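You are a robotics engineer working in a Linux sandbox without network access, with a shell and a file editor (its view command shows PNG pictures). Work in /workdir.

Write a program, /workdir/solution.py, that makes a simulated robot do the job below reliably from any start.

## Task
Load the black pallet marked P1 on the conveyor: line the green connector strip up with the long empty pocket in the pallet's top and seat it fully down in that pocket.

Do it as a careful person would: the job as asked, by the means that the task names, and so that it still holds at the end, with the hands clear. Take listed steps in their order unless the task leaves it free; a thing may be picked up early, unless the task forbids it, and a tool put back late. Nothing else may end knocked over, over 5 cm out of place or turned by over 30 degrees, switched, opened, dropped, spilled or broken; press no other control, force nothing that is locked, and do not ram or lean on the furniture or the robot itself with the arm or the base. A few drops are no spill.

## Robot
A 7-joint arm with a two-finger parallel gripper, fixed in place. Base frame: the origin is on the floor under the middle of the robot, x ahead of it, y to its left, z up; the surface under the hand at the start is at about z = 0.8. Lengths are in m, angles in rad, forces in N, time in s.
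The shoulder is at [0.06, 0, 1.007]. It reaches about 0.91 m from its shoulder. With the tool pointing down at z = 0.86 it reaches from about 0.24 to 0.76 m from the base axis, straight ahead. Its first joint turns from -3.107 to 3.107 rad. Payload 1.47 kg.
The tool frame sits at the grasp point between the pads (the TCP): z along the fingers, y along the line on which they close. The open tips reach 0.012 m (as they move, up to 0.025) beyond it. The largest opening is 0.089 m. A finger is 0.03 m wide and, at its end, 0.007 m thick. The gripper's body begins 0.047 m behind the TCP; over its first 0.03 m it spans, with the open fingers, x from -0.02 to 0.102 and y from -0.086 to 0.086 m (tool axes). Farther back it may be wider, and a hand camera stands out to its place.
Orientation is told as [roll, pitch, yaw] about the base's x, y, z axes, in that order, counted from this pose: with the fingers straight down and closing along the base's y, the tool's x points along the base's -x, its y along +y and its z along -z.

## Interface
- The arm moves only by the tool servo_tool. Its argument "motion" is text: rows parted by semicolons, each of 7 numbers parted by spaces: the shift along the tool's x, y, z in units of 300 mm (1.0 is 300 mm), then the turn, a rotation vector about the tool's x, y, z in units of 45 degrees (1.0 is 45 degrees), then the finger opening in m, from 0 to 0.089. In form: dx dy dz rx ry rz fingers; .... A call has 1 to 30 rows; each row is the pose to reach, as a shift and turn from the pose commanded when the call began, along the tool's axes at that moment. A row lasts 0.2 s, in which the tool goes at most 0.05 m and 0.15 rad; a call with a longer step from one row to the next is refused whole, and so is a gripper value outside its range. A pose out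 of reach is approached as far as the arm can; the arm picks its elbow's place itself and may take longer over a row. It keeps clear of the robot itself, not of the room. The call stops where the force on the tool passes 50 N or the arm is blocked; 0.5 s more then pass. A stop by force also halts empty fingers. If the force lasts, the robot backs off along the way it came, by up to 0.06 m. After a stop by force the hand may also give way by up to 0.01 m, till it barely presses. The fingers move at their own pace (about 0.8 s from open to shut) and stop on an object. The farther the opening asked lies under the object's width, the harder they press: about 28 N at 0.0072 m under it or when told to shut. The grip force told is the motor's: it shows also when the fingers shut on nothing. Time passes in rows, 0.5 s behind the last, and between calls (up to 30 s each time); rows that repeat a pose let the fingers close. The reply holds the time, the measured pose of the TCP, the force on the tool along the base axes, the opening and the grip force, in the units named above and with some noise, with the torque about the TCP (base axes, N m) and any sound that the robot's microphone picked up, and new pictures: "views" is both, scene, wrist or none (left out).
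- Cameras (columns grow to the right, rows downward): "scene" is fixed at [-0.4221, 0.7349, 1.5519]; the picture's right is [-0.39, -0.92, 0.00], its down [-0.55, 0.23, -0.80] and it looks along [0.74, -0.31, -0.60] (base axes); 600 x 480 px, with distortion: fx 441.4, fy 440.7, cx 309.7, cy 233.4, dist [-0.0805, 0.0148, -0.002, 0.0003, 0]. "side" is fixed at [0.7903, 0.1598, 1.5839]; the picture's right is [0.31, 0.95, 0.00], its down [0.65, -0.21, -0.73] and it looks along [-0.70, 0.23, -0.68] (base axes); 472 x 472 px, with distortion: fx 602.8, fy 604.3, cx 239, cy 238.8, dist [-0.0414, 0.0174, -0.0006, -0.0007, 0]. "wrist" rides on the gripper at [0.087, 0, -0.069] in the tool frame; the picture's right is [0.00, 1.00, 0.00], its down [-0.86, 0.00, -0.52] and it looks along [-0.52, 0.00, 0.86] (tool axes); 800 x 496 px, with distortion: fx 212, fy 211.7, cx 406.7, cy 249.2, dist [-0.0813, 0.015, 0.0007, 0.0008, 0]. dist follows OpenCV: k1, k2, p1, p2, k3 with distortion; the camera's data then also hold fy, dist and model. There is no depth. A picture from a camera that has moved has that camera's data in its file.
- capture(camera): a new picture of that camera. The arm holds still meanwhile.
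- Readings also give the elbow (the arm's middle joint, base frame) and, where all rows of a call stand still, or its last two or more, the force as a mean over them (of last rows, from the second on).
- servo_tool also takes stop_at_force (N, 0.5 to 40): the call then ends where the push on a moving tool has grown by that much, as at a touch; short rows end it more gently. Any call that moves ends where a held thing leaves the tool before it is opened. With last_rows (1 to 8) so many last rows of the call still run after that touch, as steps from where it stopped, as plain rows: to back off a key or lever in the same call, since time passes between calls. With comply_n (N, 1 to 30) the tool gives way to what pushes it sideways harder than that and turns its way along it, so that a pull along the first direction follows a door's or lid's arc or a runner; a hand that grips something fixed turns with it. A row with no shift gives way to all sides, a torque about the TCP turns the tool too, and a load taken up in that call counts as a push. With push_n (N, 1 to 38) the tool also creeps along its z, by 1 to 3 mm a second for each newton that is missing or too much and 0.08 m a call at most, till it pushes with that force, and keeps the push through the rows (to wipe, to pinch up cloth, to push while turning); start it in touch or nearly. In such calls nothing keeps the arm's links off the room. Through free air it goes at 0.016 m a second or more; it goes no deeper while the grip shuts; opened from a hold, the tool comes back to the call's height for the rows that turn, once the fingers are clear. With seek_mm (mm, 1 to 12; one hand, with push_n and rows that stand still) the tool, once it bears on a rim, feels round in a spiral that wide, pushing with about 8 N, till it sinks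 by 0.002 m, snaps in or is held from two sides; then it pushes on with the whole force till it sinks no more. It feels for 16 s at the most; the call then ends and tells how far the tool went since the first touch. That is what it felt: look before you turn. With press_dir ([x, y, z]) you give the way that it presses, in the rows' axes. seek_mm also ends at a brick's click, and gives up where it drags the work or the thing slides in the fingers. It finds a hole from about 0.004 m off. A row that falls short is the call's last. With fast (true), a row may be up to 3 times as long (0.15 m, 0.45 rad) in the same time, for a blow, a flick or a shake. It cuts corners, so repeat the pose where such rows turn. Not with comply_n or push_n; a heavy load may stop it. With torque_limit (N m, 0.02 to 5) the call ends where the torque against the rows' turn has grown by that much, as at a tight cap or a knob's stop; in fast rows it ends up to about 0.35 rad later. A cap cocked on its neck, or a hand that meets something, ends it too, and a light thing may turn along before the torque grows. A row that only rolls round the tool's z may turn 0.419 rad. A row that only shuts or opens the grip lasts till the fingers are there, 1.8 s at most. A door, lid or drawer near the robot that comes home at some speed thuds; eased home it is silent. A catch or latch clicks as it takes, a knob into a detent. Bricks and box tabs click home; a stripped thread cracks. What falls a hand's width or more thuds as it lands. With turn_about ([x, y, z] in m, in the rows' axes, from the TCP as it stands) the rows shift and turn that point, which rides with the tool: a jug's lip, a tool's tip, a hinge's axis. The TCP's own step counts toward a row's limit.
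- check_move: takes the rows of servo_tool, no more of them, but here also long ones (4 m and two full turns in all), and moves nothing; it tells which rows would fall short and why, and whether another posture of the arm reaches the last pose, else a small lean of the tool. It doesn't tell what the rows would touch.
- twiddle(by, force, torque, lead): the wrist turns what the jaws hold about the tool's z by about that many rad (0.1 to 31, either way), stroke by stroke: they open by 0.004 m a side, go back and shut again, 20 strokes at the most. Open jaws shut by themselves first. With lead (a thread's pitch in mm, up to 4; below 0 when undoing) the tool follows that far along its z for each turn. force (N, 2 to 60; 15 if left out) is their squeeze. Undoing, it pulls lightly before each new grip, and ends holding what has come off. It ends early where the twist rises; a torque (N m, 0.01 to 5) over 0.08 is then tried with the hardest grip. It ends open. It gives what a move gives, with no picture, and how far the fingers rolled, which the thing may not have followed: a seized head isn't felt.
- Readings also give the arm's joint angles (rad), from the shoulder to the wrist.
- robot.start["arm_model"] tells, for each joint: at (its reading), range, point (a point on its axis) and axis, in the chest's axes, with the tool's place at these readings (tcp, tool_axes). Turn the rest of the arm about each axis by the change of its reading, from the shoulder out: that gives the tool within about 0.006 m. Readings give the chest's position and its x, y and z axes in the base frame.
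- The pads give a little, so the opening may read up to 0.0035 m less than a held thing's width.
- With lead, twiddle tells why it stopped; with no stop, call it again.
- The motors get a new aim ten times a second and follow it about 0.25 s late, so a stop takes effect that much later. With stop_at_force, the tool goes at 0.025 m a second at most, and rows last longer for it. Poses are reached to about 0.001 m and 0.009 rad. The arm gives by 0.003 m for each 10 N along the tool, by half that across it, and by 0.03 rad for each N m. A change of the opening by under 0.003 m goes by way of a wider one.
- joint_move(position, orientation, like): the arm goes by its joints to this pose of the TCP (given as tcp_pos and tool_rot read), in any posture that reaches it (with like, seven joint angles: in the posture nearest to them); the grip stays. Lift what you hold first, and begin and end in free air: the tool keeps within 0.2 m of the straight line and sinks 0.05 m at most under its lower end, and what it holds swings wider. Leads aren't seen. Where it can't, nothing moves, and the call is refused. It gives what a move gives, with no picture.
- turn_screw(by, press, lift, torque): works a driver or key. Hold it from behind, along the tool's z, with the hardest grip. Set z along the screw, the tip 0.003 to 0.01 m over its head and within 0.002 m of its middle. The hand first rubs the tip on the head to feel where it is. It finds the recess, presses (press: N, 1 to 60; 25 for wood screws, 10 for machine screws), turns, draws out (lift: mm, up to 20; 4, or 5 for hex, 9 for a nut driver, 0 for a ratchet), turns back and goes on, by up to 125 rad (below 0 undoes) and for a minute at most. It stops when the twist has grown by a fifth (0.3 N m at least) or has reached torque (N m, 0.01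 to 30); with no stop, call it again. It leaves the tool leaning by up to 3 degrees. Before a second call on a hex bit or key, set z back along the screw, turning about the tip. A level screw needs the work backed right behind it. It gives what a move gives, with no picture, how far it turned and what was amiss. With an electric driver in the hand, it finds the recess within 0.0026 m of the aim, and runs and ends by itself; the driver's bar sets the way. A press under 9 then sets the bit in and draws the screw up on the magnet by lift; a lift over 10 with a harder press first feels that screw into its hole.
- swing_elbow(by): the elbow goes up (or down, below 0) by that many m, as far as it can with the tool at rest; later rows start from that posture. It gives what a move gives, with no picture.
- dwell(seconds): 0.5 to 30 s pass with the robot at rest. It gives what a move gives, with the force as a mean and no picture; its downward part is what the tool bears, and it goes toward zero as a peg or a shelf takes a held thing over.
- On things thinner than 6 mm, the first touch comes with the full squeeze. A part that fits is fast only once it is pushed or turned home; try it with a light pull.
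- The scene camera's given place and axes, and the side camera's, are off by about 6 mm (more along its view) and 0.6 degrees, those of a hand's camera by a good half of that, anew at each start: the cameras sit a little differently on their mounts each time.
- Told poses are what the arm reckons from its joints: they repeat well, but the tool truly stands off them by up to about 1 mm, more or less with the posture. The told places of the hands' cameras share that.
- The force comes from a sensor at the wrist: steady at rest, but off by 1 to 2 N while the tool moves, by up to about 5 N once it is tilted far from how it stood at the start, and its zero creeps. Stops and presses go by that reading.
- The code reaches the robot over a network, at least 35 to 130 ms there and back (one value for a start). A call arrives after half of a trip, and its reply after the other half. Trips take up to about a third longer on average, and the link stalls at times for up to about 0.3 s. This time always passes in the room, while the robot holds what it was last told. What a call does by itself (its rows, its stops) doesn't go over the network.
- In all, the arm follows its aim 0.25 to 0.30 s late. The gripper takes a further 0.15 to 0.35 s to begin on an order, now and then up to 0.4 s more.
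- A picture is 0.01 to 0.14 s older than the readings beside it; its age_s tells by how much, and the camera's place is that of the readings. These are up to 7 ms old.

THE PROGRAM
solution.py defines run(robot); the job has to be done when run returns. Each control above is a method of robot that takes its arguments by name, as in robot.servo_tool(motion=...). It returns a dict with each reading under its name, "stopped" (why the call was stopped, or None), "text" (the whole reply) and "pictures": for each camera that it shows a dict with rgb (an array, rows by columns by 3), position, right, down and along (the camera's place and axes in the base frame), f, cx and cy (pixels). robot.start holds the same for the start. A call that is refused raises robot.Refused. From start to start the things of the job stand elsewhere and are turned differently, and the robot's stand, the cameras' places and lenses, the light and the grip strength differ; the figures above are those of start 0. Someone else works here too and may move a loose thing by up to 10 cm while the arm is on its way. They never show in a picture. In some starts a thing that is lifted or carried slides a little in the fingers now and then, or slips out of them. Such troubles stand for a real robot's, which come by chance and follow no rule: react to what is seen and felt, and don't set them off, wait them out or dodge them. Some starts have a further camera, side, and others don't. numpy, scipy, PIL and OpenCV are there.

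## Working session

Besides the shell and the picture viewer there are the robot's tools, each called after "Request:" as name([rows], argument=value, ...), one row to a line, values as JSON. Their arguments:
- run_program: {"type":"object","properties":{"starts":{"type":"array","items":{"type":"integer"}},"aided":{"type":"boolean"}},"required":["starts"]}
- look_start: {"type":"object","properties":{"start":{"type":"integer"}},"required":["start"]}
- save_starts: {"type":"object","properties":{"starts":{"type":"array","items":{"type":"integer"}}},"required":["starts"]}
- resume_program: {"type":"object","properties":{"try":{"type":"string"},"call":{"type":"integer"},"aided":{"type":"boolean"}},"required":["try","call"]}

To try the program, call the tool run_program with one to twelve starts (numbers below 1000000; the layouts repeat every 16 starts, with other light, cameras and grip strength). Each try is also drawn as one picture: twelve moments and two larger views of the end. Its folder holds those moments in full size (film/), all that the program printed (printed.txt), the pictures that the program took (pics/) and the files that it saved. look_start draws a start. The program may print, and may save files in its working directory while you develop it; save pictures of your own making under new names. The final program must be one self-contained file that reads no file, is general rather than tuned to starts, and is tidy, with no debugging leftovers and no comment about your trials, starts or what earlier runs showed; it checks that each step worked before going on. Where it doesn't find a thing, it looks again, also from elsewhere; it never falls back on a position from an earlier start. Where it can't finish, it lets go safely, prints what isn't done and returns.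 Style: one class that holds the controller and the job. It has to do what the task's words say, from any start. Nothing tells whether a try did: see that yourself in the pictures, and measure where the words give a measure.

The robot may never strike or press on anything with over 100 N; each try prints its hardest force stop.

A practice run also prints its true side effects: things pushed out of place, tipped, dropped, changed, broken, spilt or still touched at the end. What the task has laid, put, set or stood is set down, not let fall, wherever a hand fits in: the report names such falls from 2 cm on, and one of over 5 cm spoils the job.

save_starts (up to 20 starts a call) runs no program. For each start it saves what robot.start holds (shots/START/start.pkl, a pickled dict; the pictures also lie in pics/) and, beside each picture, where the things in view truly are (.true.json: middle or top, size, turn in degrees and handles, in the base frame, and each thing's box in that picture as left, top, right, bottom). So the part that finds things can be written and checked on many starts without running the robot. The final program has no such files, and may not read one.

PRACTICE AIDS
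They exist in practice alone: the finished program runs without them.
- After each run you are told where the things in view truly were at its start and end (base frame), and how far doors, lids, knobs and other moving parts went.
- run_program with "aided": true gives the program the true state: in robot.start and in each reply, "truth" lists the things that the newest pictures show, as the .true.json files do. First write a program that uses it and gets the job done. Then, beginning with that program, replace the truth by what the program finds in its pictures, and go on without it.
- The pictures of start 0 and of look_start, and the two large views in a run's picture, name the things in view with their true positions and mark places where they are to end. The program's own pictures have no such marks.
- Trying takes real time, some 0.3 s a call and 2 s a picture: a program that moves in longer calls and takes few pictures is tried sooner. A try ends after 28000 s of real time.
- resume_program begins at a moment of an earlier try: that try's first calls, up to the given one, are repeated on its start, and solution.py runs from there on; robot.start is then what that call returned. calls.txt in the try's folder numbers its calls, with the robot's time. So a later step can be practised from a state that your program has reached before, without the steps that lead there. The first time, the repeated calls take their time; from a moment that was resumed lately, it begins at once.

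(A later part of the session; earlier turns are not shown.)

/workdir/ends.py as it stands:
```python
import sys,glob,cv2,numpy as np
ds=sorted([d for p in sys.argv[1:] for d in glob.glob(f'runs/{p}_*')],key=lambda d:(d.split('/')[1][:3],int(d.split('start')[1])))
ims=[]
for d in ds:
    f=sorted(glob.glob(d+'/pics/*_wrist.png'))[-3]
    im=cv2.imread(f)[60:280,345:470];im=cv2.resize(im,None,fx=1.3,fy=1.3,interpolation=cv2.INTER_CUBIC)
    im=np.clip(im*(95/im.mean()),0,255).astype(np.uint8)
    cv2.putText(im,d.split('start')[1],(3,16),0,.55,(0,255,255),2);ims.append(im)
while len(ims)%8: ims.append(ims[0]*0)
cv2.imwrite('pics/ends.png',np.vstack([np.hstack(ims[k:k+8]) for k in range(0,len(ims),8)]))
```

Request:
run_program(starts=[352,353,354,355,362,363,365,366,367,369,370,378])

```text
start 352: the program ran to its end; ended at 122 s after 85 calls; force stops 0; side effects: none; picture: runs/030_start352/film.png
truly, at the start (base frame, m): connector strip middle [0.054, 0.659, 0.807], turned -63.0 degrees; P1 pocket top [0.444, 0.386, 0.98], turned 45.0 degrees; left end switch plunger middle [0.289, 0.242, 0.954], slid to -0.0 (shut 0.0, open 0.004); workpiece pallet middle [0.434, 0.386, 0.959], turned 45.0 degrees
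truly, at the end (base frame, m): connector strip middle [0.445, 0.387, 0.987], turned -135.0 degrees; P1 pocket top [0.444, 0.386, 0.98], turned 45.0 degrees; left end switch plunger middle [0.289, 0.242, 0.954], slid to -0.0 (shut 0.0, open 0.004); workpiece pallet middle [0.434, 0.386, 0.959], turned 45.0 degrees; press lever middle [0.602, 0.084, 1.114], turned to -0.0 degrees (shut 0.0, open 100.0)
truly, parts that move: left end switch plunger slides from 0 (shut) to 4 (open) mm: -0 at the start, -0 to -0 on the way, -0 at the end; press lever turns from 0 (shut) to 100 (open) degrees: -0 at the start, -0 to -0 on the way, -0 at the end; press ram slides from 0 (shut) to 52 (open) mm: 0 at the start, 0 to 0 on the way, 0 at the end; tester lid turns from 0 (shut) to 100 (open) degrees: -0 at the start, -0 to -0 on the way, -0 at the end; test button slides from 0 (shut) to 4 (open) mm: -0 at the start, -0 to -0 on the way, -0 at the end
Setback: the strip was not between the fingers.
Setback: the strip slipped out of the fingers.
Setback: the strip slipped out of the fingers.
Done: the strip is seated in P1.

start 353: the program ran to its end; ended at 107 s after 64 calls; force stops 0; side effects: none; picture: runs/030_start353/film.png
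truly, at the start (base frame, m): connector strip middle [0.163, 0.752, 0.807], turned -10.0 degrees; P1 pocket top [0.374, 0.528, 0.98], turned 45.0 degrees; press lever middle [0.531, 0.226, 1.114], turned to -0.0 degrees (shut 0.0, open 100.0); press ram middle [0.527, 0.173, 0.995], slid to 0.0 (shut 0.0, open 0.052); workpiece pallet middle [0.363, 0.528, 0.959], turned 45.0 degrees
truly, at the end (base frame, m): connector strip middle [0.374, 0.528, 0.987], turned -135.0 degrees; P1 pocket top [0.374, 0.528, 0.98], turned 45.0 degrees; left end switch plunger middle [0.218, 0.383, 0.954], slid to -0.0 (shut 0.0, open 0.004); workpiece pallet middle [0.363, 0.528, 0.959], turned 45.0 degrees; press lever middle [0.531, 0.226, 1.114], turned to -0.0 degrees (shut 0.0, open 100.0)
truly, parts that move: press lever turns from 0 (shut) to 100 (open) degrees: -0 at the start, -0 to -0 on the way, -0 at the end; press ram slides from 0 (shut) to 52 (open) mm: 0 at the start, 0 to 0 on the way, 0 at the end; tester lid turns from 0 (shut) to 100 (open) degrees: -0 at the start, -0 to -0 on the way, -0 at the end; left end switch plunger slides from 0 (shut) to 4 (open) mm: -0 at the start, -0 to -0 on the way, -0 at the end; test button slides from 0 (shut) to 4 (open) mm: -0 at the start, -0 to -0 on the way, -0 at the end
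Done: the strip is seated in P1.

start 354: the program ran to its end; ended at 127 s after 71 calls; force stops 0; side effects: none; picture: runs/030_start354/film.png
truly, at the start (base frame, m): connector strip middle [0.629, 0.047, 0.807], turned -100.0 degrees; P1 pocket top [0.588, -0.341, 0.98], turned 0.0 degrees
truly, at the end (base frame, m): connector strip middle [0.588, -0.34, 0.987], turned 180.0 degrees; P1 pocket top [0.587, -0.341, 0.98], turned 0.0 degrees; left end switch plunger middle [0.375, -0.333, 0.954], slid to -0.0 (shut 0.0, open 0.004); workpiece pallet middle [0.58, -0.334, 0.959], turned 0.0 degrees; press lever middle [0.485, -0.666, 1.114], turned to -0.0 degrees (shut 0.0, open 100.0)
truly, parts that move: left end switch plunger slides from 0 (shut) to 4 (open) mm: -0 at the start, -0 to -0 on the way, -0 at the end; press lever turns from 0 (shut) to 100 (open) degrees: -0 at the start, -0 to -0 on the way, -0 at the end; press ram slides from 0 (shut) to 52 (open) mm: 0 at the start, 0 to 0 on the way, 0 at the end; tester lid turns from 0 (shut) to 100 (open) degrees: -0 at the start, -0 to -0 on the way, -0 at the end; test button slides from 0 (shut) to 4 (open) mm: -0 at the start, -0 to -0 on the way, -0 at the end
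Done: the strip is seated in P1.

start 355: the program ran to its end; ended at 123 s after 78 calls; force stops 0; side effects: none; picture: runs/030_start355/film.png
truly, at the start (base frame, m): connector strip middle [0.163, 0.611, 0.807], turned -13.0 degrees; P1 pocket top [0.445, 0.528, 0.98], turned 45.0 degrees; left end switch plunger middle [0.289, 0.383, 0.954], slid to -0.0 (shut 0.0, open 0.004)
truly, at the end (base frame, m): connector strip middle [0.445, 0.528, 0.987], turned 45.0 degrees; P1 pocket top [0.445, 0.528, 0.98], turned 45.0 degrees; left end switch plunger middle [0.289, 0.383, 0.954], slid to -0.0 (shut 0.0, open 0.004); workpiece pallet middle [0.434, 0.527, 0.959], turned 45.0 degrees; press lever middle [0.602, 0.225, 1.114], turned to -0.0 degrees (shut 0.0, open 100.0)
truly, parts that move: left end switch plunger slides from 0 (shut) to 4 (open) mm: -0 at the start, -0 to -0 on the way, -0 at the end; press lever turns from 0 (shut) to 100 (open) degrees: -0 at the start, -0 to -0 on the way, -0 at the end; press ram slides from 0 (shut) to 52 (open) mm: 0 at the start, 0 to 0 on the way, 0 at the end; tester lid turns from 0 (shut) to 100 (open) degrees: -0 at the start, -0 to -0 on the way, -0 at the end; test button slides from 0 (shut) to 4 (open) mm: -0 at the start, -0 to -0 on the way, -0 at the end
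Setback: the strip slipped out of the fingers.
Setback: the strip has slid down in the fingers.
Done: the strip is seated in P1.

start 362: the program ran to its end; ended at 129 s after 79 calls; force stops 0; side effects: none; picture: runs/030_start362/film.png
truly, at the start (base frame, m): connector strip middle [-0.005, 0.795, 0.807], turned 138.0 degrees; P1 pocket top [0.48, 0.422, 0.98], turned 45.0 degrees
truly, at the end (base frame, m): connector strip middle [0.48, 0.421, 0.987], turned 45.0 degrees; P1 pocket top [0.48, 0.422, 0.98], turned 45.0 degrees; left end switch plunger middle [0.324, 0.277, 0.954], slid to -0.0 (shut 0.0, open 0.004); workpiece pallet middle [0.47, 0.421, 0.959], turned 45.0 degrees; press lever middle [0.637, 0.119, 1.114], turned to -0.0 degrees (shut 0.0, open 100.0)
truly, parts that move: press lever turns from 0 (shut) to 100 (open) degrees: -0 at the start, -0 to -0 on the way, -0 at the end; press ram slides from 0 (shut) to 52 (open) mm: 0 at the start, 0 to 0 on the way, 0 at the end; tester lid turns from 0 (shut) to 100 (open) degrees: -0 at the start, -0 to -0 on the way, -0 at the end; left end switch plunger slides from 0 (shut) to 4 (open) mm: -0 at the start, -0 to -0 on the way, -0 at the end; test button slides from 0 (shut) to 4 (open) mm: -0 at the start, -0 to -0 on the way, -0 at the end
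Done: the strip is seated in P1.

start 363: the program ran to its end; ended at 141 s after 89 calls; force stops 0; side effects: none; picture: runs/030_start363/film.png
truly, at the start (base frame, m): connector strip middle [0.0, 0.747, 0.807], turned -4.0 degrees; P1 pocket top [0.338, 0.492, 0.98], turned 45.0 degrees; press lever middle [0.496, 0.19, 1.114], turned to -0.0 degrees (shut 0.0, open 100.0); workpiece pallet middle [0.328, 0.492, 0.959], turned 45.0 degrees
truly, at the end (base frame, m): connector strip middle [0.339, 0.493, 0.987], turned -135.0 degrees; P1 pocket top [0.338, 0.492, 0.98], turned 45.0 degrees; left end switch plunger middle [0.183, 0.348, 0.954], slid to -0.0 (shut 0.0, open 0.004); workpiece pallet middle [0.328, 0.492, 0.959], turned 45.0 degrees; press lever middle [0.496, 0.19, 1.114], turned to -0.0 degrees (shut 0.0, open 100.0)
truly, parts that move: press lever turns from 0 (shut) to 100 (open) degrees: -0 at the start, -0 to -0 on the way, -0 at the end; press ram slides from 0 (shut) to 52 (open) mm: 0 at the start, 0 to 0 on the way, 0 at the end; tester lid turns from 0 (shut) to 100 (open) degrees: -0 at the start, -0 to -0 on the way, -0 at the end; left end switch plunger slides from 0 (shut) to 4 (open) mm: -0 at the start, -0 to -0 on the way, -0 at the end; test button slides from 0 (shut) to 4 (open) mm: -0 at the start, -0 to -0 on the way, -0 at the end
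Setback: the strip has slid down in the fingers.
Done: the strip is seated in P1.

start 365: the program ran to its end; ended at 93 s after 49 calls; force stops 0; side effects: none; picture: runs/030_start365/film.png
truly, at the start (base frame, m): connector strip middle [0.571, 0.431, 0.807], turned -24.0 degrees; P1 pocket top [0.538, 0.109, 0.98], turned 0.0 degrees; left end switch plunger middle [0.325, 0.117, 0.954], slid to -0.0 (shut 0.0, open 0.004); workpiece pallet middle [0.53, 0.116, 0.959], turned 0.0 degrees
truly, at the end (base frame, m): connector strip middle [0.538, 0.109, 0.987], turned 180.0 degrees; P1 pocket top [0.538, 0.109, 0.98], turned 0.0 degrees; left end switch plunger middle [0.325, 0.117, 0.954], slid to -0.0 (shut 0.0, open 0.004); workpiece pallet middle [0.53, 0.116, 0.959], turned 0.0 degrees; press lever middle [0.435, -0.216, 1.114], turned to -0.0 degrees (shut 0.0, open 100.0)
truly, parts that move: left end switch plunger slides from 0 (shut) to 4 (open) mm: -0 at the start, -0 to -0 on the way, -0 at the end; press lever turns from 0 (shut) to 100 (open) degrees: -0 at the start, -0 to -0 on the way, -0 at the end; press ram slides from 0 (shut) to 52 (open) mm: 0 at the start, 0 to 0 on the way, 0 at the end; tester lid turns from 0 (shut) to 100 (open) degrees: -0 at the start, -0 to -0 on the way, -0 at the end; test button slides from 0 (shut) to 4 (open) mm: -0 at the start, -0 to -0 on the way, -0 at the end
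Done: the strip is seated in P1.

start 366: the program ran to its end; ended at 137 s after 97 calls; force stops 0; side effects: none; picture: runs/030_start366/film.png
truly, at the start (base frame, m): connector strip middle [0.313, 0.537, 0.807], turned 128.0 degrees; P1 pocket top [0.48, 0.422, 0.98], turned 45.0 degrees; press lever middle [0.637, 0.119, 1.114], turned to -0.0 degrees (shut 0.0, open 100.0); left end switch plunger middle [0.324, 0.277, 0.954], slid to -0.0 (shut 0.0, open 0.004); workpiece pallet middle [0.47, 0.421, 0.959], turned 45.0 degrees; press ram middle [0.633, 0.067, 0.995], slid to 0.0 (shut 0.0, open 0.052)
truly, at the end (base frame, m): connector strip middle [0.48, 0.422, 0.987], turned -135.0 degrees; P1 pocket top [0.48, 0.422, 0.98], turned 45.0 degrees; left end switch plunger middle [0.324, 0.277, 0.954], slid to -0.0 (shut 0.0, open 0.004); workpiece pallet middle [0.47, 0.421, 0.959], turned 45.0 degrees; press lever middle [0.637, 0.119, 1.114], turned to -0.0 degrees (shut 0.0, open 100.0)
truly, parts that move: press lever turns from 0 (shut) to 100 (open) degrees: -0 at the start, -0 to -0 on the way, -0 at the end; left end switch plunger slides from 0 (shut) to 4 (open) mm: -0 at the start, -0 to -0 on the way, -0 at the end; press ram slides from 0 (shut) to 52 (open) mm: 0 at the start, 0 to 0 on the way, 0 at the end; tester lid turns from 0 (shut) to 100 (open) degrees: -0 at the start, -0 to -0 on the way, -0 at the end; test button slides from 0 (shut) to 4 (open) mm: -0 at the start, -0 to -0 on the way, -0 at the end
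Setback: the strip slipped out of the fingers.
Done: the strip is seated in P1.

start 367: the program ran to its end; ended at 120 s after 76 calls; force stops 0; side effects: none; picture: runs/030_start367/film.png
truly, at the start (base frame, m): connector strip middle [0.164, 0.443, 0.807], turned 128.0 degrees; P1 pocket top [0.445, 0.528, 0.98], turned 45.0 degrees; press lever middle [0.602, 0.225, 1.114], turned to -0.0 degrees (shut 0.0, open 100.0); workpiece pallet middle [0.434, 0.527, 0.959], turned 45.0 degrees; press ram middle [0.598, 0.173, 0.995], slid to 0.0 (shut 0.0, open 0.052)
truly, at the end (base frame, m): connector strip middle [0.444, 0.528, 0.987], turned 45.0 degrees; P1 pocket top [0.445, 0.528, 0.98], turned 45.0 degrees; workpiece pallet middle [0.434, 0.527, 0.959], turned 45.0 degrees; press lever middle [0.602, 0.225, 1.114], turned to -0.0 degrees (shut 0.0, open 100.0)
truly, parts that move: press lever turns from 0 (shut) to 100 (open) degrees: -0 at the start, -0 to -0 on the way, -0 at the end; press ram slides from 0 (shut) to 52 (open) mm: 0 at the start, 0 to 0 on the way, 0 at the end; tester lid turns from 0 (shut) to 100 (open) degrees: -0 at the start, -0 to -0 on the way, -0 at the end; left end switch plunger slides from 0 (shut) to 4 (open) mm: -0 at the start, -0 to -0 on the way, -0 at the end; test button slides from 0 (shut) to 4 (open) mm: -0 at the start, -0 to -0 on the way, -0 at the end
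Done: the strip is seated in P1.

start 369: the program ran to its end; ended at 105 s after 59 calls; force stops 0; side effects: none; picture: runs/030_start369/film.png
truly, at the start (base frame, m): connector strip middle [0.163, 0.752, 0.807], turned -10.0 degrees; P1 pocket top [0.374, 0.528, 0.98], turned 45.0 degrees; press lever middle [0.531, 0.225, 1.114], turned to -0.0 degrees (shut 0.0, open 100.0); press ram middle [0.527, 0.173, 0.995], slid to 0.0 (shut 0.0, open 0.052)
truly, at the end (base frame, m): connector strip middle [0.374, 0.529, 0.987], turned 45.0 degrees; P1 pocket top [0.374, 0.528, 0.98], turned 45.0 degrees; left end switch plunger middle [0.218, 0.383, 0.954], slid to -0.0 (shut 0.0, open 0.004); workpiece pallet middle [0.364, 0.527, 0.959], turned 45.0 degrees; press lever middle [0.531, 0.225, 1.114], turned to -0.0 degrees (shut 0.0, open 100.0)
truly, parts that move: press lever turns from 0 (shut) to 100 (open) degrees: -0 at the start, -0 to -0 on the way, -0 at the end; press ram slides from 0 (shut) to 52 (open) mm: 0 at the start, 0 to 0 on the way, 0 at the end; tester lid turns from 0 (shut) to 100 (open) degrees: -0 at the start, -0 to -0 on the way, -0 at the end; left end switch plunger slides from 0 (shut) to 4 (open) mm: -0 at the start, -0 to -0 on the way, -0 at the end; test button slides from 0 (shut) to 4 (open) mm: -0 at the start, -0 to -0 on the way, -0 at the end
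Done: the strip is seated in P1.

start 370: the program ran to its end; ended at 111 s after 64 calls; force stops 0; side effects: none; picture: runs/030_start370/film.png
truly, at the start (base frame, m): connector strip middle [0.629, 0.047, 0.807], turned -100.0 degrees; P1 pocket top [0.588, -0.341, 0.98], turned 0.0 degrees
truly, at the end (base frame, m): connector strip middle [0.588, -0.341, 0.987], turned 180.0 degrees; P1 pocket top [0.588, -0.341, 0.98], turned 0.0 degrees; left end switch plunger middle [0.375, -0.333, 0.954], slid to -0.0 (shut 0.0, open 0.004); workpiece pallet middle [0.58, -0.334, 0.959], turned 0.0 degrees; press lever middle [0.485, -0.666, 1.114], turned to -0.0 degrees (shut 0.0, open 100.0)
truly, parts that move: press lever turns from 0 (shut) to 100 (open) degrees: -0 at the start, -0 to -0 on the way, -0 at the end; press ram slides from 0 (shut) to 52 (open) mm: 0 at the start, 0 to 0 on the way, 0 at the end; tester lid turns from 0 (shut) to 100 (open) degrees: -0 at the start, -0 to -0 on the way, -0 at the end; left end switch plunger slides from 0 (shut) to 4 (open) mm: -0 at the start, -0 to -0 on the way, -0 at the end; test button slides from 0 (shut) to 4 (open) mm: -0 at the start, -0 to -0 on the way, -0 at the end
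Done: the strip is seated in P1.

start 378: the program ran to its end; ended at 98 s after 55 calls; force stops 0; side effects: none; picture: runs/030_start378/film.png
truly, at the start (base frame, m): connector strip middle [-0.005, 0.795, 0.807], turned 138.0 degrees; P1 pocket top [0.48, 0.422, 0.98], turned 45.0 degrees
truly, at the end (base frame, m): connector strip middle [0.48, 0.422, 0.987], turned 45.0 degrees; P1 pocket top [0.48, 0.422, 0.98], turned 45.0 degrees; left end switch plunger middle [0.324, 0.277, 0.954], slid to -0.0 (shut 0.0, open 0.004); workpiece pallet middle [0.47, 0.421, 0.959], turned 45.0 degrees; press lever middle [0.637, 0.119, 1.114], turned to -0.0 degrees (shut 0.0, open 100.0)
truly, parts that move: press lever turns from 0 (shut) to 100 (open) degrees: -0 at the start, -0 to -0 on the way, -0 at the end; press ram slides from 0 (shut) to 52 (open) mm: 0 at the start, 0 to 0 on the way, 0 at the end; tester lid turns from 0 (shut) to 100 (open) degrees: -0 at the start, -0 to -0 on the way, -0 at the end; left end switch plunger slides from 0 (shut) to 4 (open) mm: -0 at the start, -0 to -0 on the way, -0 at the end; test button slides from 0 (shut) to 4 (open) mm: -0 at the start, -0 to -0 on the way, -0 at the end
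Done: the strip is seated in P1.
```

```bash
cd /workdir && python ends.py 029 030 && cmp main.py solution.py
```

```text
(no output)
```

View /workdir/pics/ends.png

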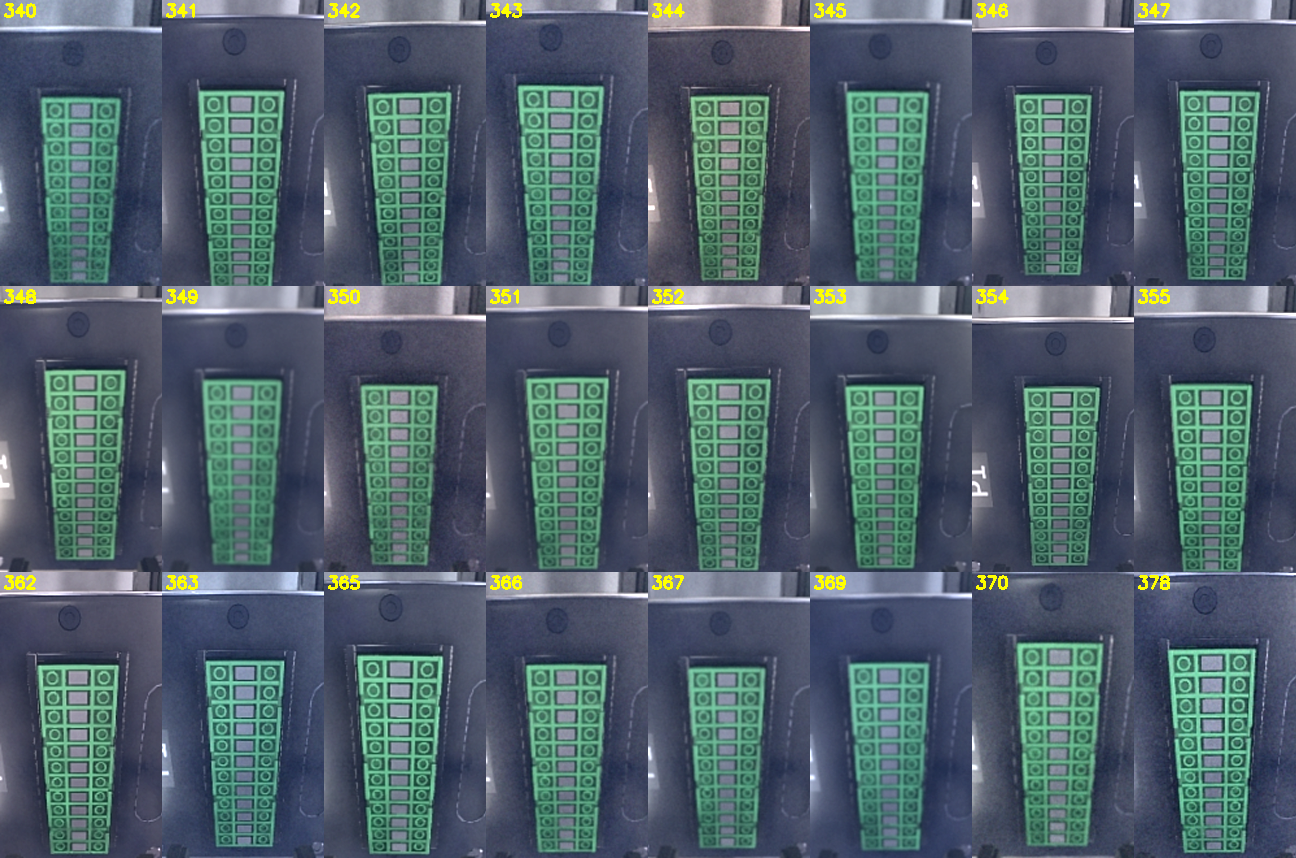

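```bash
cd /workdir && cmp solution.py main_v7.py && echo "same as tested version" && python3 -c "import ast;t=ast.parse(open('solution.py').read());print([type(n).__name__+':'+n.name for n in t.body if isinstance(n,(ast.ClassDef,ast.FunctionDef))])" && wc -l solution.py && (grep -nE "\bopen\(|pickle|imread|imwrite|truth|np\.load|np\.save" solution.py || echo "no file access or practice aids")
```

```text
same as tested version
['FunctionDef:shift', 'FunctionDef:turn', 'FunctionDef:nudge', 'FunctionDef:offset', 'FunctionDef:near', 'FunctionDef:place', 'FunctionDef:wrap', 'FunctionDef:blur', 'ClassDef:PalletLoader', 'FunctionDef:run']
997 solution.py
no file access or practice aids
```

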